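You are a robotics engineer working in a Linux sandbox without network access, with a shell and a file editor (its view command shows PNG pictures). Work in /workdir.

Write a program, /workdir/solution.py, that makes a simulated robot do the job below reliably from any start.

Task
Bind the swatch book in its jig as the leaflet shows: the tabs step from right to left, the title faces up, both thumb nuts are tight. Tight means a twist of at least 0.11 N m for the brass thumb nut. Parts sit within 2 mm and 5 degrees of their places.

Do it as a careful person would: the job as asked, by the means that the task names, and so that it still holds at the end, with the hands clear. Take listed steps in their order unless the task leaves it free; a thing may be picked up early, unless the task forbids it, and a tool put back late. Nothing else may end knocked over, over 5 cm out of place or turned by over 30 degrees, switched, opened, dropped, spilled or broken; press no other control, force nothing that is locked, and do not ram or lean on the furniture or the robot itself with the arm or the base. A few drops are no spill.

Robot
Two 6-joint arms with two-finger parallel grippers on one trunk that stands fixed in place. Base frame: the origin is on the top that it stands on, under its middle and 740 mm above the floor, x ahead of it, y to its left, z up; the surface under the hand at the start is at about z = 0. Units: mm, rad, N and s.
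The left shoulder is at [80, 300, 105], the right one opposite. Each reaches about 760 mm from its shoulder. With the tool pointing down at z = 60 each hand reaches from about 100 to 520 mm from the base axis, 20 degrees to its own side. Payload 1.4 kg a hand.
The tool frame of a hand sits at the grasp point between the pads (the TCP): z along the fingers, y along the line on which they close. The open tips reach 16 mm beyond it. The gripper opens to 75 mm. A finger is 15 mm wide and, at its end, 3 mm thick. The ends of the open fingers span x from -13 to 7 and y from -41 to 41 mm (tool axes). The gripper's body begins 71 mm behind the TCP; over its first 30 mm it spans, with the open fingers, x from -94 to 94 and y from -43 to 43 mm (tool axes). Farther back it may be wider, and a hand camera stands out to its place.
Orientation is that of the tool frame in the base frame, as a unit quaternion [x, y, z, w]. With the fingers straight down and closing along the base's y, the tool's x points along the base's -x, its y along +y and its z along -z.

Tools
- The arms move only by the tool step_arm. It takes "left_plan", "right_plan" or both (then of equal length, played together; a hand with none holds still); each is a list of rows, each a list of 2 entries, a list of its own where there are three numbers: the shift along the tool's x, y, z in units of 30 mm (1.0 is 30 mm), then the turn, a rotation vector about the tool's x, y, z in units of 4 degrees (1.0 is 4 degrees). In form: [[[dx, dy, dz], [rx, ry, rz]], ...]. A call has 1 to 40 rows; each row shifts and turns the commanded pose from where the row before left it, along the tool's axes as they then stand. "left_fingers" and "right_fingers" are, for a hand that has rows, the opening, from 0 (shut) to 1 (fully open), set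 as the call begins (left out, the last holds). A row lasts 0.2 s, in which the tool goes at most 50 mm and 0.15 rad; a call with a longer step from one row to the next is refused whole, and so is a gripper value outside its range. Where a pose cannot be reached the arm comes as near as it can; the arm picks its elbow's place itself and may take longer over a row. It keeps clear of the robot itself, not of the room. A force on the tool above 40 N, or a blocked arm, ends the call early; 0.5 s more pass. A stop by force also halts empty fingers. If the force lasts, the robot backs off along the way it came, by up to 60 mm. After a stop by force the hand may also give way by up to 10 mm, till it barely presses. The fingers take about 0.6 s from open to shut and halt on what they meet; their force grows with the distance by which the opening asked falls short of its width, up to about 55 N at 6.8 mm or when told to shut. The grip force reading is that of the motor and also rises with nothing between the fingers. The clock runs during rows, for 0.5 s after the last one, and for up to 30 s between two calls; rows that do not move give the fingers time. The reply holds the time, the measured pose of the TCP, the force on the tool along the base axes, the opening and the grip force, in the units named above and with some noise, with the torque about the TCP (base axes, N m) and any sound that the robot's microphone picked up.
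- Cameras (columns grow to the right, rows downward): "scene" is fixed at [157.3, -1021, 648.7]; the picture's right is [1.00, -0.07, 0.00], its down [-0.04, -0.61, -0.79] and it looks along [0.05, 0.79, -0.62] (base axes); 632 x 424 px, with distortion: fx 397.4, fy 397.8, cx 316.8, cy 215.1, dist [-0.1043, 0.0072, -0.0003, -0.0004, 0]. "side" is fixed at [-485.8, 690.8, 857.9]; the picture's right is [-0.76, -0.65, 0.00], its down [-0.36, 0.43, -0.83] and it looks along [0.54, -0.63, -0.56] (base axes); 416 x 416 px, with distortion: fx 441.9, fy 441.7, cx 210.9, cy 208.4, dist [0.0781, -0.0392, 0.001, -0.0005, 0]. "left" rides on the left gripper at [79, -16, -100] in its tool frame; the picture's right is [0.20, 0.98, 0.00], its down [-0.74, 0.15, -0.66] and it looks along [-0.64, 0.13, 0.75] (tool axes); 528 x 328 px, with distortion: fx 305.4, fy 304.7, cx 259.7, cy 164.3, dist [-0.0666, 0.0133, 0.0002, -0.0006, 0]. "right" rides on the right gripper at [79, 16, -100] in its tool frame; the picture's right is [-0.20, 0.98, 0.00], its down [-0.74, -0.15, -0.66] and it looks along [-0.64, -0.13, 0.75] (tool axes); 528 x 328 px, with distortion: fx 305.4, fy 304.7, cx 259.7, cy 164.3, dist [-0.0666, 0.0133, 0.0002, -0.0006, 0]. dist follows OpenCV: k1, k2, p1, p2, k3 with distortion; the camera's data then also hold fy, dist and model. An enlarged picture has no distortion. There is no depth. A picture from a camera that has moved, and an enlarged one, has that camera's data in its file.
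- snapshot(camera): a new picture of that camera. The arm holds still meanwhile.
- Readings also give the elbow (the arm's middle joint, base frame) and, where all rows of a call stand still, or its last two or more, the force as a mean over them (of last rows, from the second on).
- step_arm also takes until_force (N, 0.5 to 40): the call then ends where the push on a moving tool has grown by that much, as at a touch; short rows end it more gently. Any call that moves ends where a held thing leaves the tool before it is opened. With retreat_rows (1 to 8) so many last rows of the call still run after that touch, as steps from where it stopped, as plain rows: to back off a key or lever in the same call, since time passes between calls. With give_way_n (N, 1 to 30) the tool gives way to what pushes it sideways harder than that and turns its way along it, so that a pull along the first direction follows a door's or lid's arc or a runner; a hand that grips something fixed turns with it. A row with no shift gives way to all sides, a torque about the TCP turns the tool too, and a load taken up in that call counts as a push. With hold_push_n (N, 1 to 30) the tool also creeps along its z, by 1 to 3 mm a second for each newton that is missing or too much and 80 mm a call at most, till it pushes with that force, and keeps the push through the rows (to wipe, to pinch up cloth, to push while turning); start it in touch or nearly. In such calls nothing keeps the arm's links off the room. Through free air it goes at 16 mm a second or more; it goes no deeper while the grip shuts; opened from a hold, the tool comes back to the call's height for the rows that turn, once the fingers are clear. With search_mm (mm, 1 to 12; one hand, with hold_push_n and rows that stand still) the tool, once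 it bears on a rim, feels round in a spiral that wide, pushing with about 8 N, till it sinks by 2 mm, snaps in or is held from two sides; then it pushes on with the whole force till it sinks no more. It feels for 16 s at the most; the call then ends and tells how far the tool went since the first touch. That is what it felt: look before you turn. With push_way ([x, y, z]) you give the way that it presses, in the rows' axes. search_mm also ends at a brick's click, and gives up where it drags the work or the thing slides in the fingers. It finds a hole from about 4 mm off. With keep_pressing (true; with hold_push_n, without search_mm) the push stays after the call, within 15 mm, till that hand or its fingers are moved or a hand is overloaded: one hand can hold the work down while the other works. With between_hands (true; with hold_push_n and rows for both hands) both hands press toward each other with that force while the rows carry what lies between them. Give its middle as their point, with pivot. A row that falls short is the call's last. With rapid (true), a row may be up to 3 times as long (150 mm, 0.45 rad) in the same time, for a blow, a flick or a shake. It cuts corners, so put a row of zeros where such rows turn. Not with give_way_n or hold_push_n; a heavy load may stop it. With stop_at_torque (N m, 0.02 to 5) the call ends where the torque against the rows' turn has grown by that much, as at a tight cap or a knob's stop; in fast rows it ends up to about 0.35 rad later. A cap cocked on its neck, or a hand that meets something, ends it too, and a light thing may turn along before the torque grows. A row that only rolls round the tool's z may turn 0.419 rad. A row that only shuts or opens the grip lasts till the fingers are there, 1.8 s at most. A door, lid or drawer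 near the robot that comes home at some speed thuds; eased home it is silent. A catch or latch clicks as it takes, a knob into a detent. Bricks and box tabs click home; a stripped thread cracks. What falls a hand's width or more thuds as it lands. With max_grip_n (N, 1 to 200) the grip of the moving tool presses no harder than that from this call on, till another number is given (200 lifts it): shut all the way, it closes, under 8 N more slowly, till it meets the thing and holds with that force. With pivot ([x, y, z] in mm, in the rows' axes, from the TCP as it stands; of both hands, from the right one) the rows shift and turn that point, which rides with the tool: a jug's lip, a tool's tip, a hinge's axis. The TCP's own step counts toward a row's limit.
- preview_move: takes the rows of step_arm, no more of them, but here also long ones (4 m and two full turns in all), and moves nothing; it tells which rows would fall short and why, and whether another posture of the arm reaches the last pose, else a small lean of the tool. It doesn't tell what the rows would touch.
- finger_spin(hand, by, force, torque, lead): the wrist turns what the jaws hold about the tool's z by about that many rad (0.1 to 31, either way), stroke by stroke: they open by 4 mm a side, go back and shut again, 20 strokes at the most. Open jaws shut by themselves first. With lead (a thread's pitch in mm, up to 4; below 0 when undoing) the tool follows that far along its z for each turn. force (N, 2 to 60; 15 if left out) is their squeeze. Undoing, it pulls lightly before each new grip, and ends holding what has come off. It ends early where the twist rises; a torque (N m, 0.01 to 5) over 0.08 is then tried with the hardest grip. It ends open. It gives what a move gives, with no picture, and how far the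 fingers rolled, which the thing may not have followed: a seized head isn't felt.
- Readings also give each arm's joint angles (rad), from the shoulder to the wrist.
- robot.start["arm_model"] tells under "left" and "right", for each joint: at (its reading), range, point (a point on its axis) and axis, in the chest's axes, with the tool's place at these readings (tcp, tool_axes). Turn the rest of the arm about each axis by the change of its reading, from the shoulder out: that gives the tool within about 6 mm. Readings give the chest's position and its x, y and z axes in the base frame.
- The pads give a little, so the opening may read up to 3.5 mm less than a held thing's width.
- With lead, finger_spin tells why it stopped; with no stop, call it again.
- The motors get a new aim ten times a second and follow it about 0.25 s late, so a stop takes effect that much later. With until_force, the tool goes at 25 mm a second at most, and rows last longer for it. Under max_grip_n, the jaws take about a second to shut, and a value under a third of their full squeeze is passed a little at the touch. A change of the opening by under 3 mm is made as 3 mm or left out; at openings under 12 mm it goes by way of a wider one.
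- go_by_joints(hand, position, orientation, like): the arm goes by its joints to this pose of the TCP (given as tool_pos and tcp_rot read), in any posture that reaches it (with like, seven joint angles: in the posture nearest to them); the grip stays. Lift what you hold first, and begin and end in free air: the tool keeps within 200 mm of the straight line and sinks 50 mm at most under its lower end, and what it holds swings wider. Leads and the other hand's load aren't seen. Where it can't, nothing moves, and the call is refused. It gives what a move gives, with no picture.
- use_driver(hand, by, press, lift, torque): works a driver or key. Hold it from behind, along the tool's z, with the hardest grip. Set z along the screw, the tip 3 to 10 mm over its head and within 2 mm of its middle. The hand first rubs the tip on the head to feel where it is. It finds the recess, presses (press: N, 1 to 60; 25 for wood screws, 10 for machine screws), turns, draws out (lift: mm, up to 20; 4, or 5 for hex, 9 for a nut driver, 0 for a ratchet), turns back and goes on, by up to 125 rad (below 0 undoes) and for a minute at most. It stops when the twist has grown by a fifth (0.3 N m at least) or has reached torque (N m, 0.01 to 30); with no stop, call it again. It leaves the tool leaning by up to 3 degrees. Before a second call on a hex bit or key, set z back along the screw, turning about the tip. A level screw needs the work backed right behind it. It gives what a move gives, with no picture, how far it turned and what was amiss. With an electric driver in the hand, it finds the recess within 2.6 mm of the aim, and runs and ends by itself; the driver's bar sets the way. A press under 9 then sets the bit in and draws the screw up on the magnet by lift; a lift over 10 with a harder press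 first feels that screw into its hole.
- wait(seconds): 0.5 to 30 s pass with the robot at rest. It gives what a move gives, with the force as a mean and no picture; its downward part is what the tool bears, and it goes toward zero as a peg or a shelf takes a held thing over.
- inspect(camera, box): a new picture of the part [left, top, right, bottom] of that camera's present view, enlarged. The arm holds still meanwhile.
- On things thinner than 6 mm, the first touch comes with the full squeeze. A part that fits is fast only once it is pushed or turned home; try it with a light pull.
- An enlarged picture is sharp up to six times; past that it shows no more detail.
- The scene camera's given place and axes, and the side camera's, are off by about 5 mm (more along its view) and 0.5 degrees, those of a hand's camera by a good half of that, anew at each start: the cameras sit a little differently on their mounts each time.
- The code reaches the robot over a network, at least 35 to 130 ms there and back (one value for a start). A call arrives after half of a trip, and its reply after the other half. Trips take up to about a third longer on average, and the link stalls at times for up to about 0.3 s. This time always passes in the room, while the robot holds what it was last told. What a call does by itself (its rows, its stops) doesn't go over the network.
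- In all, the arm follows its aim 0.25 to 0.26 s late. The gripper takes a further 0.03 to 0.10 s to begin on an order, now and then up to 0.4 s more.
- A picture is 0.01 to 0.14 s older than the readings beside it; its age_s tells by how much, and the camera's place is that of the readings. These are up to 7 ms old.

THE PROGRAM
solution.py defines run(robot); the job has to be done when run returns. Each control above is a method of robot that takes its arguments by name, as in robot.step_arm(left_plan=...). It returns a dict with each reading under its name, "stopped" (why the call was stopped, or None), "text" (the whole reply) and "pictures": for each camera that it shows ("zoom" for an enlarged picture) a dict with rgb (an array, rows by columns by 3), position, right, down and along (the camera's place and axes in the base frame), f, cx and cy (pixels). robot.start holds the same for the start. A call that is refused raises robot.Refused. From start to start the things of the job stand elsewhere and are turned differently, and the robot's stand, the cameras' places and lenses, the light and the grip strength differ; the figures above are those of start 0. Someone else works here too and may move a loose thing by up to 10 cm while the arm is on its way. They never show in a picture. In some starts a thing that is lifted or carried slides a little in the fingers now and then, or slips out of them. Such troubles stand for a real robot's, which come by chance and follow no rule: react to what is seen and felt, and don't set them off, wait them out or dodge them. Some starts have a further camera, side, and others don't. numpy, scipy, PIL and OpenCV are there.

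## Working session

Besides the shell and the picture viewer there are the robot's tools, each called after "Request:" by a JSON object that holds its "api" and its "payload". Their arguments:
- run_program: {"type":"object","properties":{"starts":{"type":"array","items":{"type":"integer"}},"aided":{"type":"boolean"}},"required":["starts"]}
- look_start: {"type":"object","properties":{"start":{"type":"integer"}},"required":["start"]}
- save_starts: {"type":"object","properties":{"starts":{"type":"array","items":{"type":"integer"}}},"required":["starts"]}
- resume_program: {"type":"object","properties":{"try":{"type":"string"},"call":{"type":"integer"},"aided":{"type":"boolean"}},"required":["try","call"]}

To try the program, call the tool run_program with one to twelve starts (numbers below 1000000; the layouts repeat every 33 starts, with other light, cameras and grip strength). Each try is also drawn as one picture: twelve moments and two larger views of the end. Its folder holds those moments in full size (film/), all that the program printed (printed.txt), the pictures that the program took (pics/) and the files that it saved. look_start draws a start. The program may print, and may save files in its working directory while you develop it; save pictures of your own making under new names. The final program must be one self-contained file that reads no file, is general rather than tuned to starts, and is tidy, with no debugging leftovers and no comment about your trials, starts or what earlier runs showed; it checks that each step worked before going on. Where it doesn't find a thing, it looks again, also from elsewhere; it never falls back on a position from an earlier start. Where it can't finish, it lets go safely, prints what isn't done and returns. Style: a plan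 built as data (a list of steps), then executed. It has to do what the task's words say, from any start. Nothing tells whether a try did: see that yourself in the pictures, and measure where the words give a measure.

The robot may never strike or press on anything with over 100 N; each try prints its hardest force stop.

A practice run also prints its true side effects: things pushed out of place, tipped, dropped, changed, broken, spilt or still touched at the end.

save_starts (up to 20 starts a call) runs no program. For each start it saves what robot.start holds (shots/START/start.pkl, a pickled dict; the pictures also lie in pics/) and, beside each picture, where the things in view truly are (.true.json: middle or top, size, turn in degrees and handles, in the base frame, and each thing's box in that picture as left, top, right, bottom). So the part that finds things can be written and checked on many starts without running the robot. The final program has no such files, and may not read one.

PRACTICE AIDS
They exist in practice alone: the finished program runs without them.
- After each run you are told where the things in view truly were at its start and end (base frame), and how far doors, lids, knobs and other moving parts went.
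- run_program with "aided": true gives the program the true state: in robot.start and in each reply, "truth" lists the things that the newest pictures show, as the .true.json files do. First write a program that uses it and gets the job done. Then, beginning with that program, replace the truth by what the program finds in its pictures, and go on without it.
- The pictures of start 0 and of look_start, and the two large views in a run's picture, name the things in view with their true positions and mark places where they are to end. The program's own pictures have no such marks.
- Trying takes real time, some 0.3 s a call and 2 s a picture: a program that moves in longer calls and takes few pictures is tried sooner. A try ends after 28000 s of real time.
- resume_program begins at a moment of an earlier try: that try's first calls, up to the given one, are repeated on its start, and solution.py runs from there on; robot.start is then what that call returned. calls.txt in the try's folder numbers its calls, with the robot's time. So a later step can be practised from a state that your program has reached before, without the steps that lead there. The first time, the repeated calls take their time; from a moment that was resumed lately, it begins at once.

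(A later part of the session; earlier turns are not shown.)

```bash
cd /workdir; ls; wc -l src/*; cat mk.sh; cat src/p1*
```

```text
__pycache__
a4.py
a5.py
b1.py
base.py
ckv.py
e1.py
e2.py
e3.py
e4.py
e5.py
ed.py
f1.py
f2.py
fs.py
g1.py
g2.py
g3.py
g4.py
g5.py
h1.py
h2.py
h3.py
h4.py
h5.py
h6.py
h7.py
h8.py
h9.py
jigposes0.pkl
jigposes5.pkl
jigposes8.pkl
lay.py
lays.py
m.png
mk.sh
mont.py
obs_b.pkl
pics
plantest.py
resume.txt
runs
s1.py
shots
solution.py
src
src_bak1
src_bak2
src_bak3
start0
svre.py
t1.py
t2.py
t3.py
thr.py
v
vis.py
    43 src/dbg.py
     1 src/e0.py
    29 src/e10.py
    30 src/e11.py
    29 src/e12.py
    27 src/e13.py
    15 src/e14.py
    19 src/e15.py
    14 src/e16.py
    30 src/e17.py
    26 src/e18.py
    20 src/e19.py
     4 src/e20.py
    25 src/e21.py
     6 src/e22.py
     6 src/e23.py
    12 src/e24.py
    52 src/e6.py
    68 src/e7.py
     9 src/e8.py
    14 src/e9.py
   137 src/p1.py
   254 src/p2.py
   219 src/p3.py
   184 src/p4.py
   211 src/p5.py
   134 src/p6.py
   403 src/p7.py
    63 src/p8.py
  2084 total
cd /workdir/src; cat p1.py p2.py p3.py p4.py p5.py p6.py p7.py p8.py dbg.py $1 > ../solution.py; python3 -m py_compile ../solution.py
"""Bind the swatch book: nine boards, the front cover, two washers and two thumb nuts go on the jig's posts.

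Lengths are in mm and angles in rad. A pose is a 4 x 4 matrix. The frame of a part lies in the middle of its
underside; a board's x runs along it and its y points to the edge with the holes, as do the jig's.
"""
from collections import namedtuple

import cv2
import numpy as np
from scipy.optimize import nnls
from scipy.spatial.transform import Rotation

# ---------------------------------------------------------------- geometry

DEG = np.pi / 180


def turn(vector):
    return cv2.Rodrigues(np.array(vector, float))[0]


def turn_vector(matrix):
    return Rotation.from_matrix(matrix).as_rotvec()


def pose(axes, position):
    result = np.eye(4)
    result[:3, :3], result[:3, 3] = axes, position
    return result


def shift(x=0.0, y=0.0, z=0.0, yaw=0.0):
    return pose(turn([0, 0, yaw]), (x, y, z))


def nudge(six):
    """The pose of a small shift and turn, given as six numbers."""
    return pose(turn(six[3:]), six[:3])


def offset(place):
    return np.r_[place[:3, 3], turn_vector(place[:3, :3])]


def inv(place):
    return pose(place[:3, :3].T, -place[:3, :3].T @ place[:3, 3])


def carry(place, points):
    return np.asarray(points, float) @ place[:3, :3].T + place[:3, 3]


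def yaw_of(place):
    return np.arctan2(place[1, 0], place[0, 0])


def levelled(place, z=None):
    return shift(place[0, 3], place[1, 3], place[2, 3] if z is None else z, yaw_of(place))


def lean_of(place):
    return np.arccos(np.clip(place[2, 2], -1, 1))


def apart(one, other):
    return np.linalg.norm(one[:2, 3] - other[:2, 3])


def unit(vectors):
    return vectors / (np.linalg.norm(vectors, axis=-1, keepdims=True) + 1e-12)


def box_corners(low, high):
    return np.array([(x, y, z) for x in (low[0], high[0]) for y in (low[1], high[1]) for z in (low[2], high[2])], float)


class Chain:
    """The kinematics of one arm, in the joint angles that it reads."""

    JOINTS = [0, 1, 3, 4, 5, 6]

    def __init__(self, start, side):
        model = start['arm_model'][side]
        chest = pose(np.array(start['chest axes']).T, start['chest position'])
        self.zero = np.array(model['at'])[self.JOINTS]
        self.limits = np.array(model['range'])[self.JOINTS].T
        self.points = carry(chest, np.array(model['point'])[self.JOINTS])
        self.axes = unit(np.array(model['axis'])[self.JOINTS] @ chest[:3, :3].T)
        self.tool = chest @ pose(Rotation.from_matrix(np.array(model['tool_axes']).T).as_matrix(), model['tcp'])
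        self.foot = self.points[0, :2]

    def motion(self, q):
        """The tool's pose, and how it shifts and turns with each joint."""
        axes, points, place = np.empty((6, 3)), np.empty((6, 3)), np.eye(4)
        for i in range(6):
            axes[i], points[i] = place[:3, :3] @ self.axes[i], carry(place, self.points[i])
            bend = turn(self.axes[i] * (q[i] - self.zero[i]))
            place = place @ pose(bend, self.points[i] - bend @ self.points[i])
        place = place @ self.tool
        return place, np.vstack([np.cross(axes, place[:3, 3] - points).T, axes.T])

    def forward(self, q):
        return self.motion(q)[0]

    def inverse(self, targets):
        """The joint angles, elbow up, for one pose of the tool or for many; NaN where the arm is too short."""
        def flat(vectors, outward):
            return (vectors[..., :2] * outward).sum(-1) + 1j * vectors[..., 2]

        def angles(tool):
            centre = (tool @ np.r_[wrist, 1])[..., :3] - (*self.foot, 0)
            outward = unit(centre[..., :2])
            across = np.stack([-outward[..., 1], outward[..., 0], 0 * outward[..., 0]], -1)
            x, z = tool[..., :3, 0], tool[..., :3, 2]
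            swing = unit(np.cross(across, z))
            return (flat(centre, outward), np.arctan2(outward[..., 1], outward[..., 0]), np.angle(-flat(swing, outward)),
                    np.arcsin((z * across).sum(-1)), np.arctan2((x * np.cross(z, swing)).sum(-1), (x * swing).sum(-1)))

        wrist = carry(inv(self.tool), self.points[5] + self.axes[5] * ((self.points[4] - self.points[5]) @ self.axes[5]))
        centre0, *home = angles(self.tool)
        centre, *wanted = angles(targets)
        bearing, pitch, sway, roll = (new - old for new, old in zip(wanted, home))
        shoulder, elbow, hand = flat(self.points[1:4] - (*self.foot, 0), np.array([np.cos(home[0]), np.sin(home[0])]))
        span = centre + (hand - centre0) * np.exp(1j * pitch) - shoulder
        upper, fore = abs(elbow - shoulder), abs(hand - elbow)
        with np.errstate(invalid='ignore'):
            arm = upper * np.exp(1j * (np.angle(span) + np.arccos((upper ** 2 + abs(span) ** 2 - fore ** 2) / (2 * upper * abs(span)))))
            first, second = np.angle(arm / (elbow - shoulder)), np.angle((span - arm) / (hand - elbow))
        signs = np.sign([self.axes[0, 2], 1, 1, 1, self.axes[4] @ np.cross(self.axes[1], self.tool[:3, 2]), self.axes[5] @ self.tool[:3, 2]])
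        q = self.zero + signs * np.stack([bearing, -first, first - second, second - pitch, -sway, roll], -1)
        return (q + np.pi) % (2 * np.pi) - np.pi

    def slack(self, q):
        """How far the joints are from their nearest limit."""
        return np.nan_to_num(np.minimum(q - self.limits[0], self.limits[1] - q).min(-1), nan=-1.0)
```

```bash
cd /workdir; cat src/p7*
```

```text
# ---------------------------------------------------------------- handling the parts

THREAD_LENGTH = 4.5
NUT_OPENING = 44
PRESS = np.array([0, 0, 1.5])
TWIST = 0.16
MOST_TURNING = 75


class Binder(Workplace):
    """Brings the parts to the jig. While a part is in the hand, grip is the tool's pose in the part's frame."""

    def __init__(self, robot, parts):
        super().__init__(robot, parts)
        self.arm = self.part = self.grip = None

    def look_at(self, part, place):
        return self.arm.zoom(place[:3, 3], 62) if part.round else self.arm.look()

    def find(self, part, route):
        """Go over a part with open fingers and see where exactly it lies."""
        arm = self.arm = route.arm
        self.engage(arm)
        self.map.loosen(part, (2, 2, 3, 0.001, 0.001, 0.01))
        hover = max(45, POST_TOP + 35 - part.place[2, 3]) if self.jig.covers(part.place[:3, 3], 20) else 45
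        arm.travel(shift(z=hover) @ stance(arm, part, part.place) @ route.grip, gap=part.size[1] + 18)
        view = arm.zoom(part.place[:3, 3], 90) if part.round else arm.look()
        if not self.track(view, part, 24, 0.75):
            part.lose(part.place)
            self.sight_part(arm.look(), part)
            raise Trouble(f'the {part.name} is not where it was')

    def pick(self, part, route):
        def over(height):
            return shift(z=height) @ stance(arm, part, part.place) @ route.grip

        arm = self.arm
        for _ in range(3):
            arm.settle(over(10))
            if not self.track(self.look_at(part, part.place), part, 16, 0.7):
                raise Trouble(f'the {part.name} is not clear to see')
            if apart(arm.tool, over(10)) < 1.5:
                break
        on_table = part.place[2, 3] < 3
        depth = -3.5 if part.kind == 'nut' else 2.5 if on_table else 1.8 if part.kind == 'board' else -0.7
        arm.sink(over(-depth), give=3)
        dbg('  down', (inv(over(0)) @ arm.tool)[:3, 3], arm.reply[arm.side + '_ft_force'], part.place[:3, 3])  # DEBUG
        grip = route.grip @ shift(*(inv(over(0)) @ arm.tool)[:3, 3] * (1, 0, 1))
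        arm.grip(0)
        dbg('  gap', arm.gap)  # DEBUG
        if abs(arm.gap - part.size[1] + 1.3) > 2.4:
            arm.grip(part.size[1] + 18)
            raise Trouble(f'the fingers missed the {part.name}')
        self.part, self.grip = part, grip
        arm.rise(25)

    @property
    def held(self):
        """The pose in the room of the part in the hand."""
        return self.arm.tool @ inv(self.grip)

    def check_hold(self):
        """See how the part sits in the fingers. Gives the view, with the part masked."""
        arm, part = self.arm, self.part
        if arm.gap < part.size[1] - 5:
            raise Trouble(f'the {part.name} has left the fingers')
        view = self.look_at(part, self.held)
        expected, doubt = inv(self.grip @ arm.mount), variances(2, 0.5, 1.5, 0.02, 0.06, 0.02)
        fit = fit_outline(view, expected, part.outline, (1.5, 0.7, 0.5), doubt)
        if fit.share < 0.8:
            rolls = {0.0, round(self.grip[2, 1] * np.sign(self.grip[1, 1]), 1)}
            starts = [expected @ nudge([x, 0, z, roll, tilt, 0])
                      for x in (-6, -3, 0, 3, 6) for z in (-2, 0, 2) for roll in rolls for tilt in (-0.15, 0, 0.15)]
            fit = max((fit_outline(view, expected, part.outline, (3, 1.5, 0.7), 9 * doubt, start) for start in starts),
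                      key=merit)
        dbg('  hold', fit.change * D6, '%.2f' % fit.share, fit.count, arm.gap)  # DEBUG
        if fit.share < 0.85 or np.abs(fit.change[:3]).max() > 2: pic('hold', view, [(fit.place, part.outline, G_)])  # DEBUG
        if fit.share < 0.65:
            raise Trouble(f'the {part.name} does not show in the fingers')
        self.grip = inv(arm.mount @ fit.place)
        return self.without_part(view)

    def without_part(self, view):
        view.hide([carry(inv(self.grip @ self.arm.mount), solid) for solid in self.part.solids()], 0.8)
        return view

    def let_go(self):
        """Open the fingers and lift them off the part, which stays where it is."""
        arm, part = self.arm, self.part
        self.map.put(part, self.held, (3, 3, 3, 0.04, 0.04, 0.04))
        arm.grip(part.size[1] + 10)
        self.part = None
        arm.rise(30)

    def set_down(self, spot):
        arm, part = self.arm, self.part
        target = stance(arm, part, spot) @ self.grip
        arm.travel(shift(z=18) @ target)
        arm.sink(shift(z=-12) @ target)
        dbg('  set', (inv(target) @ arm.tool)[:3, 3], arm.reply[arm.side + '_ft_force'])  # DEBUG
        self.let_go()
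        self.map.put(part, levelled(part.place, spot[2, 3]), (4, 4, 0.3, 0.003, 0.003, 0.04))

    def seat_pose(self, place, height):
        """The tool's pose that holds the part over a place, with its underside at that height."""
        return stance(self.arm, self.part, levelled(place, height)) @ self.grip

    def misalignment(self, seat):
        """How far the holes of the part in the hand are from the axes of their posts."""
        holes = np.zeros((1, 3)) if self.part.round else HOLES
        return (carry(self.held, holes) - carry(self.posts.place @ seat, holes))[:, :2]

    def see_top(self, reach):
        """See how the part sits in the fingers, and take the hand's bearings from the top of the stack."""
        view = self.check_hold()
        return self.track(self.without_part(self.arm.look()) if self.part.round else view, self.top, reach, 0.7)

    def see_post(self, post):
        return self.track(self.without_part(self.arm.zoom(carry(self.posts.place, post), 62)), self.posts, 3, 0.75)

    def lookout(self, book, seat, height, points, margin):
        """The handiest pose of the tool, that high over the posts, that shows points of the book so many mm clear of the hand."""
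        arm = self.arm
        view = self.without_part(arm.masked(arm.first_picture))
        view.hidden[:20] = 255
        room = cv2.distanceTransform(np.pad(view.hidden == 0, 1).astype(np.uint8), cv2.DIST_L2, 5)[1:-1, 1:-1]
        steps = np.array([(x, y) for x in range(-48, 49, 8) for y in range(-100, 101, 4)])
        tools = self.seat_pose(book @ seat, POST_TOP + height) + np.zeros((len(steps), 4, 4))
        tools[:, :2, 3] += steps @ book[:2, :2].T
        cameras = tools @ arm.mount
        seen = (carry(book, points) - cameras[:, None, :3, 3]) @ cameras[:, :3, :3]
        clear = view.sample(view.project(seen), room) * seen[..., 2] / view.focal[0]
        costs = effort(arm, tools) + np.linalg.norm(steps, axis=1) / 15 + 25 * np.maximum(0, 1 - clear / margin).mean(1)
        dbg('  lookout', steps[costs.argmin()], clear[costs.argmin()], costs.min())  # DEBUG
        if np.isinf(costs.min()):
            raise Trouble(f'the {arm.side} arm cannot hold the {self.part.name} over the posts')
        return tools[costs.argmin()]

    def approach(self, seat):
        """Bring the part to the book and find its posts from well above; with a board, once more from close beside them."""
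        arm = self.arm
        posts = [post for post in POSTS if abs(post[0] - seat[0, 3]) < self.part.size[0] / 2]
        whole = [(x, y, z) for x, y, top in posts for z in (top, seat[2, 3])]
        arm.travel(self.lookout(self.jig.place, seat, 26, whole, 16), height=100)
        self.map.tie(self.top, self.jig, (1, 1, 0.1, 0.002, 0.002, 0.012))
        if not self.see_top(16):
            self.map.loosen(arm, [0.008] * 6 + [3, 3, 3])
            if not self.see_top(24):
                raise Trouble('the book is not clear to see')
        self.map.tie(self.posts, self.top, (0.6, 0.6, 0.1, 0.001, 0.001, 0.012))
        if not self.part.round:
            arm.settle(self.lookout(self.posts.place, seat, 22, whole, 12))
            self.see_top(7)
        if not any([self.see_post(post) for post in posts]):
            raise Trouble('the posts are not clear to see')
        if not self.part.round:
            near = max(posts, key=lambda post: post[0] * self.grip[0, 0])
            target = self.lookout(self.posts.place, seat, 5, [near], 7)
            arm.settle(target, via=[arm.overhead(target, arm.tool[2, 3])])
            self.see_post(near)

    def align(self, seat):
        """Hold the part just over the posts, in line with them."""
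        def miss():
            return np.linalg.norm(self.misalignment(seat), axis=1).max()

        for allowed in np.geomspace(0.6, 1.6, 16):
            self.arm.settle(self.seat_pose(self.posts.place @ seat, POST_TOP + 3))
            dbg('  settle', self.misalignment(seat).ravel(), self.held[2, 3])  # DEBUG
            if miss() < allowed + 0.2:
                self.see_over_posts()
                dbg('  seen', self.misalignment(seat).ravel(), self.held[2, 3])  # DEBUG
                if miss() < allowed:
                    return
        raise Trouble(f'the {self.part.name} does not come in line with the posts')

    def see_over_posts(self):
        """See where the part is while it is over its posts. A board hides the book then, so only its hold is seen."""
        if self.part.round:
            self.see_top(7)
        else:
            self.check_hold()

    def lower(self, height, give=4.0):
        """Lower the part straight till its underside is at that height; tell if it got there."""
        return self.arm.sink(shift(z=height - self.held[2, 3]) @ self.arm.tool, give)

    def locate(self, part):
        """Make sure that the jig and a part are on the map."""
        if part.place is None and part.missed_at is not None:
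            self.search(part)
        if part.place is None or self.jig.place is None:
            self.survey()
        if part.place is None or self.jig.place is None:
            raise Trouble(f'the {part.name if part.place is None else "jig"} is not to be seen')

    def is_on_posts(self, part, seat):
        miss = inv(self.jig.place @ seat) @ part.place
        return apart(miss, np.eye(4)) < 6 and miss[2, 3] < 8 and lean_of(miss) < 6 * DEG and (part.round or abs(yaw_of(miss)) < 5 * DEG)

    def bring(self, part, seat):
        """Get a part into a hand that can take it to its seat, by way of the table where that is needed.

        The hand stays empty if the part turns out to be on the posts already.
        """
        for _ in range(5):
            self.locate(part)
            present = self.part and Hold(self.arm, self.grip, 0.0)
            route = plan_route(self.arms, part, self.jig.place @ seat, *self.free_spots(part), present)
            dbg('route', part.name, offset(part.place) * D6, route.arm.side, gripstr(route.grip), None if route.spot is None else offset(route.spot)[[0, 1, 5]] * D6[[0, 1, 5]], 't', route.arm.reply['time_s'])  # DEBUG
            if not present:
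                self.find(part, route)
                if self.is_on_posts(part, seat):
                    return
                self.pick(part, route)
            if route.spot is None:
                return
            self.check_hold()
            self.set_down(route.spot)
        raise Trouble(f'the {part.name} cannot be brought to the jig')

    def has_entered(self, seat, depth, lean):
        """Whether the posts are so many mm into the part in the hand, and it leans by no more than that."""
        self.see_over_posts()
        dbg('  on posts', self.misalignment(seat).ravel(), self.held[2, 3], lean_of(self.held) / DEG, self.arm.reply[self.arm.side + '_ft_force'])  # DEBUG
        return self.held[2, 3] < POST_TOP - depth and lean_of(self.held) < lean

    def set_on_posts(self, seat, depth):
        """Get the part in the hand over the posts' ends, and so many mm down on them."""
        for count, bias in enumerate((0, 0, 1.3, -1.3)):
            self.approach(seat)
            self.align(seat @ shift(x=0 if self.part.round else bias))
            self.lower(POST_TOP - 7)
            if self.has_entered(seat, depth, (3 + count) * DEG):
                return
            self.arm.rise(14, speed=6)
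        raise Trouble(f'the {self.part.name} does not go on the posts')

    def check_seated(self, part, seat):
        """Make sure that a part which the fingers have left lies on its seat."""
        part.loose = False
        for reach in (7, 16):
            self.map.put(part, self.jig.place @ seat, (1.5, 1.5, 1, 0.01, 0.01, 0.015))
            if self.track(self.look_at(part, part.place), part, reach, 0.6):
                dbg('  seated', offset(inv(self.jig.place @ seat) @ part.place) * D6)  # DEBUG
                return
            self.arm.rise(20)
            self.map.loosen(self.arm, [0.004] * 6 + [2, 2, 2])
        part.lose(part.place)
        raise Trouble(f'the {part.name} does not show on the posts')

    def thread(self, part, seat):
        """Bring a board or a washer down over the posts and leave it on the stack."""
        self.bring(part, seat)
        if self.part:
            self.set_on_posts(seat, 3)
            tips = min(0, carry(self.grip, [(6, 0, FINGER_END), (-7, 0, FINGER_END)])[:, 2].min())
            height = seat[2, 3] - tips + 2
            self.lower(height, give=8)
            dbg('  rel', self.misalignment(seat).ravel(), self.held[2, 3] - height, self.arm.reply[self.arm.side + '_ft_force'])  # DEBUG
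            if self.held[2, 3] > height + 7:
                raise Trouble(f'the {part.name} sticks on the posts')
            self.let_go()
        self.check_seated(part, seat)
        if part.kind == 'board':
            self.top.outline = raised(part.outline, seat)

    def orbit(self, nut, grip, start, end, step=0.11):
        """Joint readings that swing the fingers about a nut's axis.

        Each end is the nut's position and an angle, which grows as the nut is tightened.
        """
        rows = np.linspace(start, end, int(abs(end[3] - start[3]) / step) + 3)
        return self.arm.solve(np.array([stance(self.arm, nut, shift(*row[:3])) @ shift(yaw=-row[3]) @ grip for row in rows]))

    def orbit_point(self, nut, grip):
        """The position and angle of the orbit that the fingers are on now."""
        centre = self.arm.tool @ inv(grip)
        return np.r_[centre[:3, 3], -yaw_of(inv(stance(self.arm, nut, centre)) @ centre)]

    def find_nut(self, nut):
        """The position of a nut on its post as the hand sees it now, which varies a little with the wrist's turn."""
        for step in (2.5, 5):
            view = self.arm.zoom(nut.place[:3, 3], 62)
            expected, doubt = inv(view.camera) @ nut.place, variances(3, 3, 0.5, 0.02, 0.02, 0.01)
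            fit = max((fit_outline(view, expected, nut.outline, (step, 1.5, 0.8), doubt, expected @ start) for start in around(step)),
                      key=merit)
            dbg('  nut', fit.change * D6, '%.2f' % fit.share, fit.count); pic('nut', view, [(fit.place, nut.outline, G_)])  # DEBUG
            if fit.share > 0.7:
                nut.place = levelled(view.camera @ fit.place)
                return nut.place[:3, 3]
        raise Trouble(f'the {nut.name} does not show on its post')

    def first_turn(self, nut):
        """Turn the nut in the hand about its axis, keeping it lightly pressed on its post."""
        arm, centre = self.arm, self.held[:3, 3]
        twist = TWISTS[10:][np.cumprod(can_twist(arm, nut, shift(*centre), self.grip, TWISTS[11:])).sum()]
        twist = min(twist, 0.15 / max(abs(self.grip[2, 0]), 0.01))
        path = arm.solve(np.array([shift(*centre, -angle) @ shift(*-centre) @ arm.tool for angle in np.linspace(0, twist, 18)]))
        arm.carry_on(path[1:] - path[0], 45)

    def start_thread(self, nut, seat):
        """Set a nut on its post and turn it in far enough to stay there."""
        self.bring(nut, seat)
        if self.part:
            self.set_on_posts(seat, 1.0)
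            checkpoint(self, 'onpost')  # DEBUG
            self.first_turn(nut)
            self.has_entered(seat, 1.2, 6 * DEG)  # DEBUG
            self.let_go()
        self.check_seated(nut, shift(z=THREAD_LENGTH) @ seat)

    def stroke(self, nut, sweep, near, far, gently):
        """Grip a nut and turn it till the stroke ends or the twist rises; tell if the twist rose."""
        arm = self.arm
        arm.grip(0)
        try:
            if abs(arm.gap - nut.size[1] + 1.3) > 2.4:
                raise Trouble(f'the fingers missed the {nut.name}')
            end = np.r_[near - PRESS, min(sweep.first + 0.9, sweep.last)] if gently else np.r_[far - PRESS, sweep.last]
            arm.go(self.orbit(nut, sweep.grip, np.r_[near, sweep.first], end, 0.04 if gently else 0.11)[1:], free=False, stop_at_torque=TWIST)
        except Stopped:
            if arm.gap < nut.size[1] - 5:
                raise
            return True
        finally:
            dbg('  stroke', gently, self.orbit_point(nut, sweep.grip) - np.r_[far, 0], None if arm.command is None else (arm.command - arm.q) * 100, arm.reply[arm.side + '_ft_force'], arm.reply[arm.side + '_wrist_torque'], arm.gap, arm.reply[arm.side + '_grasp_force'], 't', arm.reply['time_s'])  # DEBUG
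            arm.grip(NUT_OPENING)
        return False

    def tighten(self, nut, seat):
        """Run a nut down stroke by stroke, till it sits on its washer and resists a second, gentle try as well."""
        arm = self.arm
        self.engage(arm)
        sweep = grip, first, last = plan_sweep(arm, nut, self.jig.place @ seat)
        dbg('sweep', gripstr(grip), first, last)  # DEBUG
        twist = np.clip(self.orbit_point(nut, grip)[3], first, last)
        arm.travel(stance(arm, nut, levelled(shift(z=25) @ nut.place)) @ shift(yaw=-twist) @ grip, gap=NUT_OPENING)
        near = far = self.find_nut(nut)
        resisted = False
        for _ in range(int(MOST_TURNING / (last - first))):
            arm.synchronise()
            arm.go(self.orbit(nut, grip, self.orbit_point(nut, grip), np.r_[near, first])[1:], free=False)
            near = self.find_nut(nut)
            far = np.r_[far[:2], near[2]]
            for _ in range(3):
                arm.line_up(self.orbit(nut, grip, np.r_[near, first], np.r_[far, last]))
                dbg('  line', self.orbit_point(nut, grip)[:3] - near, (arm.command - arm.q) * 100, 'z', near[2], 'sag', arm.sag * 100, 'fr', arm.friction * 100)  # DEBUG
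                if np.linalg.norm(self.orbit_point(nut, grip)[:3] - near) < 2:
                    break
            before, resisted = resisted, self.stroke(nut, sweep, near, far, resisted)
            if before and resisted:
                break
            if not before and not resisted:
                far = self.find_nut(nut)
        height = self.find_nut(nut)[2]
        arm.rise(30)
        dbg('  nut height', height, resisted)  # DEBUG
        if not resisted or height > seat[2, 3] + 2.2:
            raise Trouble(f'the {nut.name} does not come tight on its washer')

    def screw(self, nut, seat):
        """Screw a nut on its post and tighten it."""
        if nut.loose:
            self.start_thread(nut, seat)
        else:
            self.check_seated(nut, shift(z=nut.place[2, 3] - seat[2, 3]) @ seat)
        self.tighten(nut, seat)

    def recover(self):
        """After trouble, take note of a part that has left the hand, lift the hand clear and swing it away from the mast."""
        arm, part = self.arm, self.part
        if part and arm.gap < part.size[1] - 5:
            part.lose(self.held)
            self.part = None
        if arm and not arm.parked:
            try:
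                arm.rise(max(0, POST_TOP + 45 - arm.tool[2, 3]), speed=8)
            finally:
                arm.go([arm.overhead(arm.tool, POST_TOP + 45) * (0.85, 1, 1, 1, 1, 1)], free=False)

    def put_back(self):
        """Lay the part in the hand on the handiest free spot of the table, or a board where it came from."""
        part = self.part
        spots, costs = self.free_spots(part)
        if not part.round and lean_of(part.place) < DEG and part.place[2, 3] < SLAT_TOP + 2:
            spots, costs = np.r_[spots, [part.place]], np.r_[costs, 3]
        costs = costs + effort(self.arm, stance(self.arm, part, spots) @ self.grip)
        if not np.isfinite(costs).any():
            raise Trouble(f'there is no room for the {part.name}')
        self.set_down(spots[costs.argmin()])

    def calibrate(self):
        """Find where each hand's camera truly sits; where the fingertips don't stand out, try again elsewhere."""
        for arm in self.arms:
            found = arm.find_mount(View(arm.first_picture, arm))
            for posture in LOOKOUTS[arm.side][1:]:
                if not found:
                    self.engage(arm)
                    self.raise_arm(arm, posture, gap=60)
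                    found = arm.find_mount(View(self.robot.snapshot(camera=arm.side)['pictures'][arm.side], arm))
            dbg('mount', found, offset(inv(arm.given_mount) @ arm.mount) * D6)  # DEBUG
```

```bash
cd /workdir; cat src/p2.py src/p3.py
```

```text
# ---------------------------------------------------------------- shapes

BOARD = np.array([150.0, 44.0, 3.0])
HOLES = np.array([[-40.0, 10.0, 0.0], [40.0, 10.0, 0.0]])
HOLE_RADIUS = 3.25
TAB_WIDTH, TAB_DEPTH, TAB_PITCH = 16.0, 12.0, 16.75
WASHER = np.array([22.0, 22.0, 4.0])
NUT = np.array([20.0, 20.0, 12.0])
POSTS = np.array([[-40.0, 16.0, 51.5], [40.0, 16.0, 51.5]])
POST_TOP = POSTS[0, 2]
BACK_COVER_TOP = 10.5
SLAT_TOP = 12.0
FINGER_END = 16.0


def layer(count):
    """The seat, in the jig's frame, of a board that has so many others between it and the back cover."""
    return shift(0, POSTS[0, 1] - HOLES[0, 1], BACK_COVER_TOP + count * BOARD[2])


def line(start, end, count, trim=0.06):
    """Points on an edge, each with the edge's direction there."""
    start, end = np.array(start, float), np.array(end, float)
    along = np.linspace(trim, 1 - trim, count)[:, None]
    return np.c_[start + along * (end - start), np.tile(unit(end - start), (count, 1))]


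def arc(centre, radius, count, middle=0.0, span=2 * np.pi):
    angle = middle + span * ((np.arange(count) + 0.5) / count - 0.5)
    cos, sin, zero = np.cos(angle), np.sin(angle), np.zeros(count)
    return np.c_[np.array(centre, float) + radius * np.c_[cos, sin, zero], -sin, cos, zero]


def rim(low, high, eye, step):
    """The outline of a flat box: the top edge of each side, or its bottom edge where the eye sees that side."""
    corners = np.array([(low[0], low[1]), (high[0], low[1]), (high[0], high[1]), (low[0], high[1])], float)
    edges = []
    for start, end in zip(corners, np.roll(corners, -1, 0)):
        way = end - start
        z = low[2] if (eye[:2] - start) @ (way[1], -way[0]) > 0 else high[2]
        length = np.linalg.norm(way)
        edges.append(line((*start, z), (*end, z), max(2, int(length / step)), 2.5 / length))
    return np.vstack(edges)


def tab_box(tab):
    return (tab - TAB_WIDTH / 2, -BOARD[1] / 2 - TAB_DEPTH, 0), (tab + TAB_WIDTH / 2, -BOARD[1] / 2, BOARD[2])


def plain_outline(eye):
    """What all boards have in common."""
    return np.vstack([rim(BOARD * (-0.5, -0.5, 0), BOARD * (0.5, 0.5, 1), eye, 4)]
                     + [arc(hole + (0, 0, BOARD[2]), HOLE_RADIUS, 16) for hole in HOLES])


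def board_outline(tab):
    """A board with its tab at that x, or with None the front cover and its title."""
    def outline(eye):
        if tab is None:
            body = rim(BOARD * (-0.5, -0.5, 0), BOARD * (0.5, 0.5, 1), eye, 4)
            body = body[(body[:, 1] > -21.9) | (np.abs(body[:, 0]) > 58)]
            mark = rim((-55.4, -20.85, BOARD[2]), (55.4, -2.6, BOARD[2]), eye, 3)
        else:
            body = plain_outline(eye)
            body = body[(body[:, 1] > -21.9) | (np.abs(body[:, 0] - tab) > TAB_WIDTH / 2 + 1.5)]
            mark = rim(*tab_box(tab), eye, 3)
            mark = mark[mark[:, 1] < -22.1]
        return np.vstack([body, mark])
    return outline


def washer_outline(eye):
    return np.vstack([arc((0, 0, WASHER[2]), WASHER[0] / 2, 40), arc((0, 0, WASHER[2]), 2.9, 20)])


def nut_outline(eye):
    """The nut's silhouette, through the middle of its knurl."""
    facing = np.arctan2(eye[1], eye[0])
    flank = 9.95 * unit(np.cross((0, 0, 1), eye))
    return np.vstack([arc((0, 0, 0), 9.65, 36, facing, 2.8), arc((0, 0, 9.6), 9.65, 36, facing + np.pi, 2.8),
                      line(flank, flank + (0, 0, 9.6), 6, 0.15), line(-flank, -flank + (0, 0, 9.6), 6, 0.15)])


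def posts_outline(eye, low=45.0):
    """The silhouettes of the posts from that height up."""
    edges = []
    for foot in POSTS * (1, 1, 0):
        away = foot - eye
        flank = 2.5 * unit(np.cross((0, 0, 1), away))
        edges += [arc(foot + (0, 0, 49.6), 2.5, 16, np.arctan2(away[1], away[0]), 3)]
        edges += [line(foot + side + (0, 0, low), foot + side + (0, 0, 49.4), int(19.5 - low / 4)) for side in (flank, -flank)]
    return np.vstack(edges)


def back_cover_outline(eye):
    return np.vstack([rim((-75, -28, 8), (75, 28, BACK_COVER_TOP), eye, 4), posts_outline(eye, 12)])


def jig_outline(eye):
    """The jig's base and corner blocks, and the posts."""
    edges = [rim((-95, -45, 8), (95, 45, 8), eye, 5), posts_outline(eye, 12)]
    for end in (-1, 1):
        block = rim((75.5, -24, 10.6), (87.6, 24, 10.6), eye, 3)
        edges.append(block[block[:, 0] > 75.6] * (end, 1, 1, end, 1, 1))
        block = rim((40, 28.5, 10.6), (70, 40.5, 10.6), eye, 3)
        edges += [block[block[:, 1] > 28.6] * (end, side, 1, end, side, 1) for side in (-1, 1)]
    edges = np.vstack(edges)
    return edges[edges[:, 2] < 49]


def raised(outline, seat):
    """A board's outline in the jig's frame."""
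    return lambda eye: outline(eye - seat[:3, 3]) + np.r_[seat[:3, 3], 0, 0, 0]


def finger_outline(gap):
    """The ends of both fingers in the tool's frame."""
    one = np.vstack([line((5.83, 2.97, 14), (5.97, 5.69, -2), 12, 0), line((2, 0, 16.26), (-5, 0, 16.26), 6, 0),
                     line((-8.02, 0, 14), (-26.69, 0, -10), 12, 0), line((5.78, 1.4, 16), (5.78, 2.2, 16), 4, 0)])
    one[:, 1] += gap / 2
    return lambda eye: np.vstack([one, one * (1, -1, 1, 1, -1, 1)])


def finger_solids(gap):
    """Convex pieces, in the tool's frame, that cover the fingers and the gripper's body."""
    end = np.array([(6, 0, 16.3), (6, 3, 16), (-7, 0, 16.3), (-7, 3, 16), (6, 0, -3), (6, 6, -3), (-21, 0, -3)], float)
    root = np.array([(6, 0, -3), (6, 6, -3), (-21, 0, -3), (-62, 0, -55), (6, 0, -62), (6, 24, -60), (6, 21, -49),
                     (-62, 14, -62)], float)
    pieces = [(piece + (0, gap / 2, 0)) * (1, side, 1) for piece in (end, root) for side in (-1, 1)]
    return pieces + [box_corners((-90, -45, -75), (8, 45, -68))]


# ---------------------------------------------------------------- pictures and edge fitting

Fit = namedtuple('Fit', 'place change prior spread share count')


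def variances(*sigmas):
    return np.diag(np.square(sigmas))


def camera_of(picture):
    return pose(Rotation.from_matrix(np.c_[picture['right'], picture['down'], picture['along']]).as_matrix(), picture['position'])


class View:
    """One picture with its lens, and a mask of what the hand hides in it."""

    def __init__(self, picture, arm):
        self.arm, self.q = arm, arm.q
        self.image = np.asarray(picture['rgb'], np.float32)
        self.size = np.array(self.image.shape[1::-1])
        self.focal = np.array([picture['f'], picture.get('fy', picture['f'])], float)
        self.centre = np.array([picture['cx'], picture['cy']], float)
        self.lens = np.array(picture.get('dist', np.zeros(5)), float)
        self.hidden = np.zeros(self.image.shape[:2], np.uint8)
        self.hues = 40 * np.log((self.image + 25) / (np.roll(self.image, 1, 2) + 25))

    @property
    def camera(self):
        return self.arm.tool_at(self.q) @ self.arm.mount

    def project(self, points):
        depth = np.maximum(points[..., 2], 1.0)
        x, y = points[..., 0] / depth, points[..., 1] / depth
        square = x * x + y * y
        k1, k2, p1, p2, k3 = self.lens
        bounded = np.minimum(square, 1.5)
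        gain = 1 + bounded * (k1 + bounded * (k2 + bounded * k3))
        return self.centre + self.focal * np.stack([x * gain + 2 * p1 * x * y + p2 * (bounded + 2 * np.minimum(x * x, 1.5)),
                                                    y * gain + 2 * p2 * x * y + p1 * (bounded + 2 * np.minimum(y * y, 1.5))], -1)

    def ground(self, pixels, z):
        """The points at that height of the room that the pixels show."""
        lens = np.array([[self.focal[0], 0, self.centre[0]], [0, self.focal[1], self.centre[1]], [0, 0, 1]])
        flat = cv2.undistortPoints(np.reshape(pixels, (-1, 1, 2)).astype(float), lens, self.lens)[:, 0]
        camera = self.camera
        rays = np.c_[flat, np.ones(len(flat))] @ camera[:3, :3].T
        return camera[:3, 3] + rays * (z - camera[2, 3]) / np.minimum(rays[:, 2:], -0.05)

    def pixels(self, points):
        """Where points of the room show."""
        return self.project(carry(inv(self.camera), points))

    def sample(self, pixels, image=None):
        pixels = np.atleast_3d(pixels.T).T.astype(np.float32)
        return cv2.remap(self.image if image is None else image, pixels[..., 0], pixels[..., 1], cv2.INTER_LINEAR,
                         borderMode=cv2.BORDER_REPLICATE)

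    def shows(self, pixels):
        inside = ((pixels > 2) & (pixels < self.size - 3)).all(-1)
        return inside & (self.sample(pixels, self.hidden).reshape(inside.shape) == 0)

    def hide(self, solids, margin=1.2):
        """Mask convex solids, given by their corners in the camera's frame, with a margin in mm."""
        for corners in solids:
            hull = cv2.convexHull(np.round(np.clip(self.project(corners), -8000, 8000)).astype(np.int32))
            width = 2 + margin * self.focal[0] / max(corners[:, 2].mean(), 100)
            cv2.fillConvexPoly(self.hidden, hull, 255)
            cv2.polylines(self.hidden, [hull], True, 255, int(2 * width))

    def edges_across(self, image, pixels, normals, reach):
        """Along each normal, where the colour steps and how strongly."""
        steps = np.arange(-np.ceil(reach) - 3, np.ceil(reach) + 3.01, 0.5)
        track = pixels[:, None] + steps[None, :, None] * normals[:, None]
        aside = np.c_[-normals[:, 1], normals[:, 0]][:, None]
        profile = sum(self.sample(track + k * aside, image) for k in (-1, 0, 1)) / 3
        taps = np.arange(-4, 5)
        kernel = taps * np.exp(-taps ** 2 / 4.0)
        slope = np.linalg.norm(cv2.filter2D(profile, -1, (2 * kernel / (kernel @ taps)).astype(np.float32)[None]), axis=2)
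        before, here, after = slope[:, 5:-7], slope[:, 6:-6], slope[:, 7:-5]
        peak = (here > before) & (here >= after) & (here > 2.5)
        where = steps[6:-6] + 0.25 * (before - after) / np.minimum(before - 2 * here + after, -1e-6)
        return np.where(peak, where, 1e3), np.where(peak, here, 0)


def fit_outline(view, expected, outline, reaches, doubt, start=None):
    """Move a thing's pose in the camera's frame till its outline lies on the edges that a view shows.

    reaches: how far, in mm, the edges are sought in each round. doubt: the covariance of the expected pose, along
    and about the thing's axes. The result has the new pose, its covariance, and the share and count of the
    outline's visible points that found their edge.
    """
    place, prior = expected if start is None else start, np.linalg.inv(doubt)
    image = view.hues if outline in (nut_outline, posts_outline) else view.image
    for reach in reaches:
        edges = outline(inv(place)[:3, 3])
        edges = edges[view.shows(view.project(carry(place, edges[:, :3])))]
        if len(edges) < 6:
            return Fit(expected, np.zeros(6), doubt, doubt, 0.0, 0)
        model = edges[:, :3]
        points = carry(place, model)
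        pixels = view.project(points)
        way = unit(view.project(points + 0.1 * edges[:, 3:] @ place[:3, :3].T) - pixels)
        normals = np.c_[-way[:, 1], way[:, 0]]
        scale = view.focal[0] / max(np.median(points[:, 2]), 50)
        wide = max(1.5, reach * scale)
        where, strengths = view.edges_across(image, pixels, normals, wide)
        for _ in range(3):
            points = carry(place, model)
            miss = where - ((view.project(points) - pixels) * normals).sum(1)[:, None]
            best = np.arange(len(miss)), np.argmax(np.minimum(strengths, 15) * np.exp(-2 * (miss / wide) ** 2), 1)
            miss = miss[best]
            weight = np.maximum(0, 1 - (miss / wide) ** 2) ** 2 * np.minimum(strengths[best] / 8, 1)
            weight /= 0.6 ** 2 + (0.2 * scale) ** 2 + (0.1 * wide) ** 2
            slope = normals * view.focal / points[:, 2:]
            slope = np.c_[slope, -(slope * points[:, :2]).sum(1) / points[:, 2]] @ place[:3, :3]
            jacobian = np.c_[slope, np.cross(model, slope)]
            weight_sum = prior + jacobian.T @ (jacobian * weight[:, None])
            pull = jacobian.T @ (weight * np.clip(miss, -wide, wide)) - prior @ offset(inv(expected) @ place)
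            place = place @ nudge(np.linalg.solve(weight_sum, pull))
    found = int((np.abs(miss) < max(0.7, 0.3 * scale)).sum())
    return Fit(place, offset(inv(expected) @ place), doubt, np.linalg.inv(weight_sum), found / len(miss), found)

# ---------------------------------------------------------------- the arm

class Trouble(Exception):
    """A step did not work out."""


class Stopped(Trouble):
    """The robot ended a move early."""


STILL = [[[0, 0, 0], [0, 0, 0]]] * 4
STRAIGHT_ELBOW = 0.42


class Arm:
    """One arm with its camera.

    The joints stop short of their command by a lag that depends on the way they last turned, and read off their
    true angles. Both are learnt during the work: the lag from the readings, the offsets from the pictures.
    """

    def __init__(self, robot, side):
        self.robot, self.side = robot, side
        self.chain = Chain(robot.start, side)
        self.errors = np.zeros(9)
        self.sag = np.zeros(6)
        self.friction = np.array([0.009, 0.018, 0.017, 0.02, 0.015, 0.017])
        self.way = np.ones(6)
        self.command = None
        self.blocked = []
        self.read(robot.start)
        self.first_picture = robot.start['pictures'][side]
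        self.mount = self.given_mount = inv(self.tool) @ camera_of(self.first_picture)
        self.parked = False

    def read(self, reply):
        self.reply = reply
        self.gap = reply[self.side + '_finger_gap']
        self.q = np.array(reply[self.side + '_joint angles'])[Chain.JOINTS]
        self.refine(pose(Rotation.from_quat(reply[self.side + '_tcp_rot']).as_matrix(), reply[self.side + '_tool_pos']), 0.0006)

    def refine(self, reading, doubt):
        """Correct the joint angles, which are good to so many rad, by a reading of the tool's pose."""
        place, jacobian = self.chain.motion(self.q)
        noise = np.repeat([0.1, 0.0007], 3)
        miss = np.r_[reading[:3, 3] - place[:3, 3], turn_vector(reading[:3, :3] @ place[:3, :3].T)] / noise
        jacobian = jacobian / noise[:, None]
        self.q = self.q + np.linalg.solve(jacobian.T @ jacobian + np.eye(6) / doubt ** 2, jacobian.T @ miss)

    def tool_at(self, q):
        return shift(*self.errors[6:]) @ self.chain.forward(q + self.errors[:6])

    @property
    def tool(self):
        return self.tool_at(self.q)

    def solve(self, targets):
        """The joint readings at which the tool truly has a pose."""
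        return self.chain.inverse(shift(*-self.errors[6:]) @ targets) - self.errors[:6]

    def sensitivity(self, q, place):
        """How a fixed thing seems to shift and turn, in its own axes, with each of the arm's errors."""
        jacobian = self.chain.motion(q + self.errors[:6])[1]
        jacobian[:3] += np.cross(jacobian[3:].T, place[:3, 3] - self.tool_at(q)[:3, 3]).T
        return -np.kron(np.eye(2), place[:3, :3].T) @ np.c_[jacobian, np.eye(6, 3)]

    def within_limits(self, q, margin=0.02):
        return np.clip(q, self.chain.limits[0] + margin, self.chain.limits[1] - margin)

    def synchronise(self):
        """Set the commanded pose to where the tool is, so that it is known again."""
        command = self.within_limits(self.q + self.sag)
        place = self.chain.forward(command)
        self.read(self.robot.go_by_joints(hand=self.side, position=place[:3, 3].tolist(),
                                          orientation=Rotation.from_matrix(place[:3, :3]).as_quat().tolist(),
                                          like=list(self.reply[self.side + '_joint angles'])))
        self.command = command

    def play(self, commands, speed=45.0, gap=None, **options):
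        """Run the joint commands, at so many mm a row, and let the arm come to rest."""
        if self.command is None:
            self.synchronise()
        rows, command, last = [], self.command, self.chain.forward(self.command)
        for goal in map(self.within_limits, commands):
            change = goal - command
            strides = np.array([self.chain.motion(command + change * k / 6)[1] @ change for k in range(7)]).reshape(7, 2, 3)
            count = int(1.05 * max((np.linalg.norm(strides, axis=2) / (speed, 0.13)).max(), np.abs(change).max() / 0.13)) + 1
            for k in range(count):
                place = self.chain.forward(command + change * (k + 1) / count)
                step = offset(inv(last) @ place)
                rows.append([(step[:3] / 30).tolist(), (step[3:] / (4 * DEG)).tolist()])
                last = place
            command = goal
        rows += STILL
        if gap is not None:
            options[self.side + '_fingers'] = min(1.0, gap / 75)
        self.command = None
        for k in range(0, len(rows), 40):
            self.read(self.robot.step_arm(**{self.side + '_plan': rows[k:k + 40]}, **options))
            extra = [l for l in self.reply['text'].split('\n') if not l.startswith(('time_s', 'left_', 'right_', 'chest', 'right joints allow', 'left joints allow'))]  # DEBUG
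            if extra: dbg('TEXT', self.side, extra, self.q, command)  # DEBUG
            if self.reply['stopped']:
                raise Stopped(f"the {self.side} arm was stopped: {self.reply['stopped']}")
            if 'out of reach' in self.reply['text']:
                self.blocked.append(self.tool_at(command))
                raise Trouble(f'the {self.side} arm fell short')
        if np.abs(self.q - command).max() > 0.15:
            dbg('ASTRAY', self.side, self.q, command, len(rows))  # DEBUG
            raise Trouble(f'the {self.side} arm did not follow')
        self.command = command

    def go(self, path, free=True, **options):
        """Take the joints through these readings, allowing for their lag, which a move in free air corrects."""
        if np.isnan(path).any():
            raise Trouble(f'the {self.side} arm cannot reach that far')
        self.parked = False
        commands, last = [], self.q
        for q in path:
            change = q - last
            self.way = np.where(np.abs(change) > 0.002, np.sign(change), self.way)
            commands.append(q + self.sag + self.way * self.friction)
            last = q
        self.play(commands, **options)
        if free:
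            miss = np.clip(last - self.q, -0.02, 0.02) * (np.abs(change) > 0.008) * (self.command == commands[-1])
            self.sag = self.sag + 0.5 * miss
            self.friction = self.friction + 0.15 * miss * self.way

    def overhead(self, target, height):
        """Joint readings with the tool at least that high over a pose; it leans outward where it must."""
        lift = max(0, height - target[2, 3])
        for short in np.arange(0, lift + 60, 10):
            q = self.solve(shift(z=lift - short) @ target) - (0, short / 450, 0, 0, 0, 0)
            if q[2] > STRAIGHT_ELBOW:
                break
        return self.within_limits(q, 0.06)

    def travel(self, target, height=90, **options):
        """Up, across in an arc that keeps away from the arm's base, and down to a pose."""
        start, end = self.overhead(self.tool, height), self.overhead(target, height)
        middle = self.tool_at((start + end) / 2)
        outward = middle[:2, 3] - self.chain.foot
        bulge = max(0, 230 - np.linalg.norm(outward)) * min(1, np.abs(end - start).max())
        self.go([start, self.overhead(shift(*bulge * unit(outward)) @ middle, height), end, self.overhead(target, 0)], **options)

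    def settle(self, target, via=()):
        """Come down to a pose from just above it, every joint turning the way it will turn further down."""
        goal = self.solve(target)
        above = self.solve(shift(z=6) @ target)
        way = np.where([0, 1, 1, 1, 0, 0], np.sign(goal - above), 1)
        self.go([*via, above - way * (0.012, 0.006, 0.006, 0.012, 0.012, 0.012), goal], speed=6)

    def line_up(self, path):
        """Come to the start of a path of joint readings, every joint turning the way it will turn along it."""
        self.go([path[0] - 0.012 * np.where(path[2] < path[0] - 0.002, -1, 1), path[0]], speed=6)

    def rise(self, height, speed=12):
        self.go([self.overhead(self.tool, self.tool[2, 3] + height)], speed=speed, free=False)

    def carry_on(self, changes, speed):
        """Turn the joints on from their last command, so that each keeps its lag and the tool its pressure."""
        if self.command is None:
            self.synchronise()
        self.play(self.command + np.atleast_2d(changes), speed)

    def creep(self, target):
        """Get as near to a pose close by as is possible with no joint turning back."""
        weights = np.repeat([1, 150], 3)
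        miss = np.r_[target[:3, 3] - self.tool[:3, 3], turn_vector(target[:3, :3] @ self.tool[:3, :3].T)]
        jacobian = self.chain.motion(self.q + self.errors[:6])[1]
        self.carry_on(self.way * nnls(weights[:, None] * jacobian * self.way, weights * miss)[0], 4)

    def sink(self, target, give=4.0):
        """Go down to a pose in short moves. Where something holds the tool back by so many mm, stop and tell so."""
        held_back = 0.0
        while (height := self.tool[2, 3] - target[2, 3]) > 0.5:
            aim = height - np.clip(0.6 * height, min(height, 2.5), 6)
            self.creep(shift(z=aim) @ target)
            held_back = max(0, held_back + self.tool[2, 3] - target[2, 3] - aim)
            dbg('     sink', aim, self.tool[:3, 3] - target[:3, 3], held_back, self.reply[self.side + '_ft_force'])  # DEBUG
            if held_back > give + (0 if self.reply[self.side + '_ft_force'][2] > 5.5 else 10):
                return False
        return True

    def grip(self, gap):
        self.read(self.robot.step_arm(**{self.side + '_plan': STILL, self.side + '_fingers': gap / 75}))
        if self.reply['stopped']:
            self.command = None

    def masked(self, picture):
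        view = View(picture, self)
        view.hide([carry(inv(self.mount), solid) for solid in finger_solids(self.gap)])
        return view

    def view_of(self, picture):
        self.refine(camera_of(picture) @ inv(self.given_mount), 0.003)
        return self.masked(picture)

    def look(self):
        return self.view_of(self.robot.snapshot(camera=self.side)['pictures'][self.side])

    def zoom(self, point, width):
        """An enlarged picture of so many mm around a point of the room."""
        lens, point = View(self.first_picture, self), carry(inv(self.tool @ self.mount), point)
        size = lens.size * np.clip(lens.focal[0] * width / point[2] / lens.size[0], 1 / 6, 1)
        corner = np.clip(lens.project(point) - size / 2, 0, lens.size - size)
        box = [int(side) for side in np.r_[corner, corner + size]]
        return self.view_of(self.robot.inspect(camera=self.side, box=box)['pictures']['zoom'])

    def find_mount(self, view):
        """Find where the camera truly sits from the fingertips in a view."""
        doubt = variances(4, 4, 4, 0.005, 0.005, 0.005)
        fit = max((fit_outline(view, inv(self.mount) @ shift(x, y, z), finger_outline(self.gap), (3, 1.5, 0.7, 0.5), doubt)
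                   for x in (-6, 0, 6) for y in (-4, 0, 4) for z in (-4, 4)), key=lambda fit: fit.count)
        if fit.share > 0.85:
            self.mount = inv(fit.place)
        return fit.share > 0.85
```

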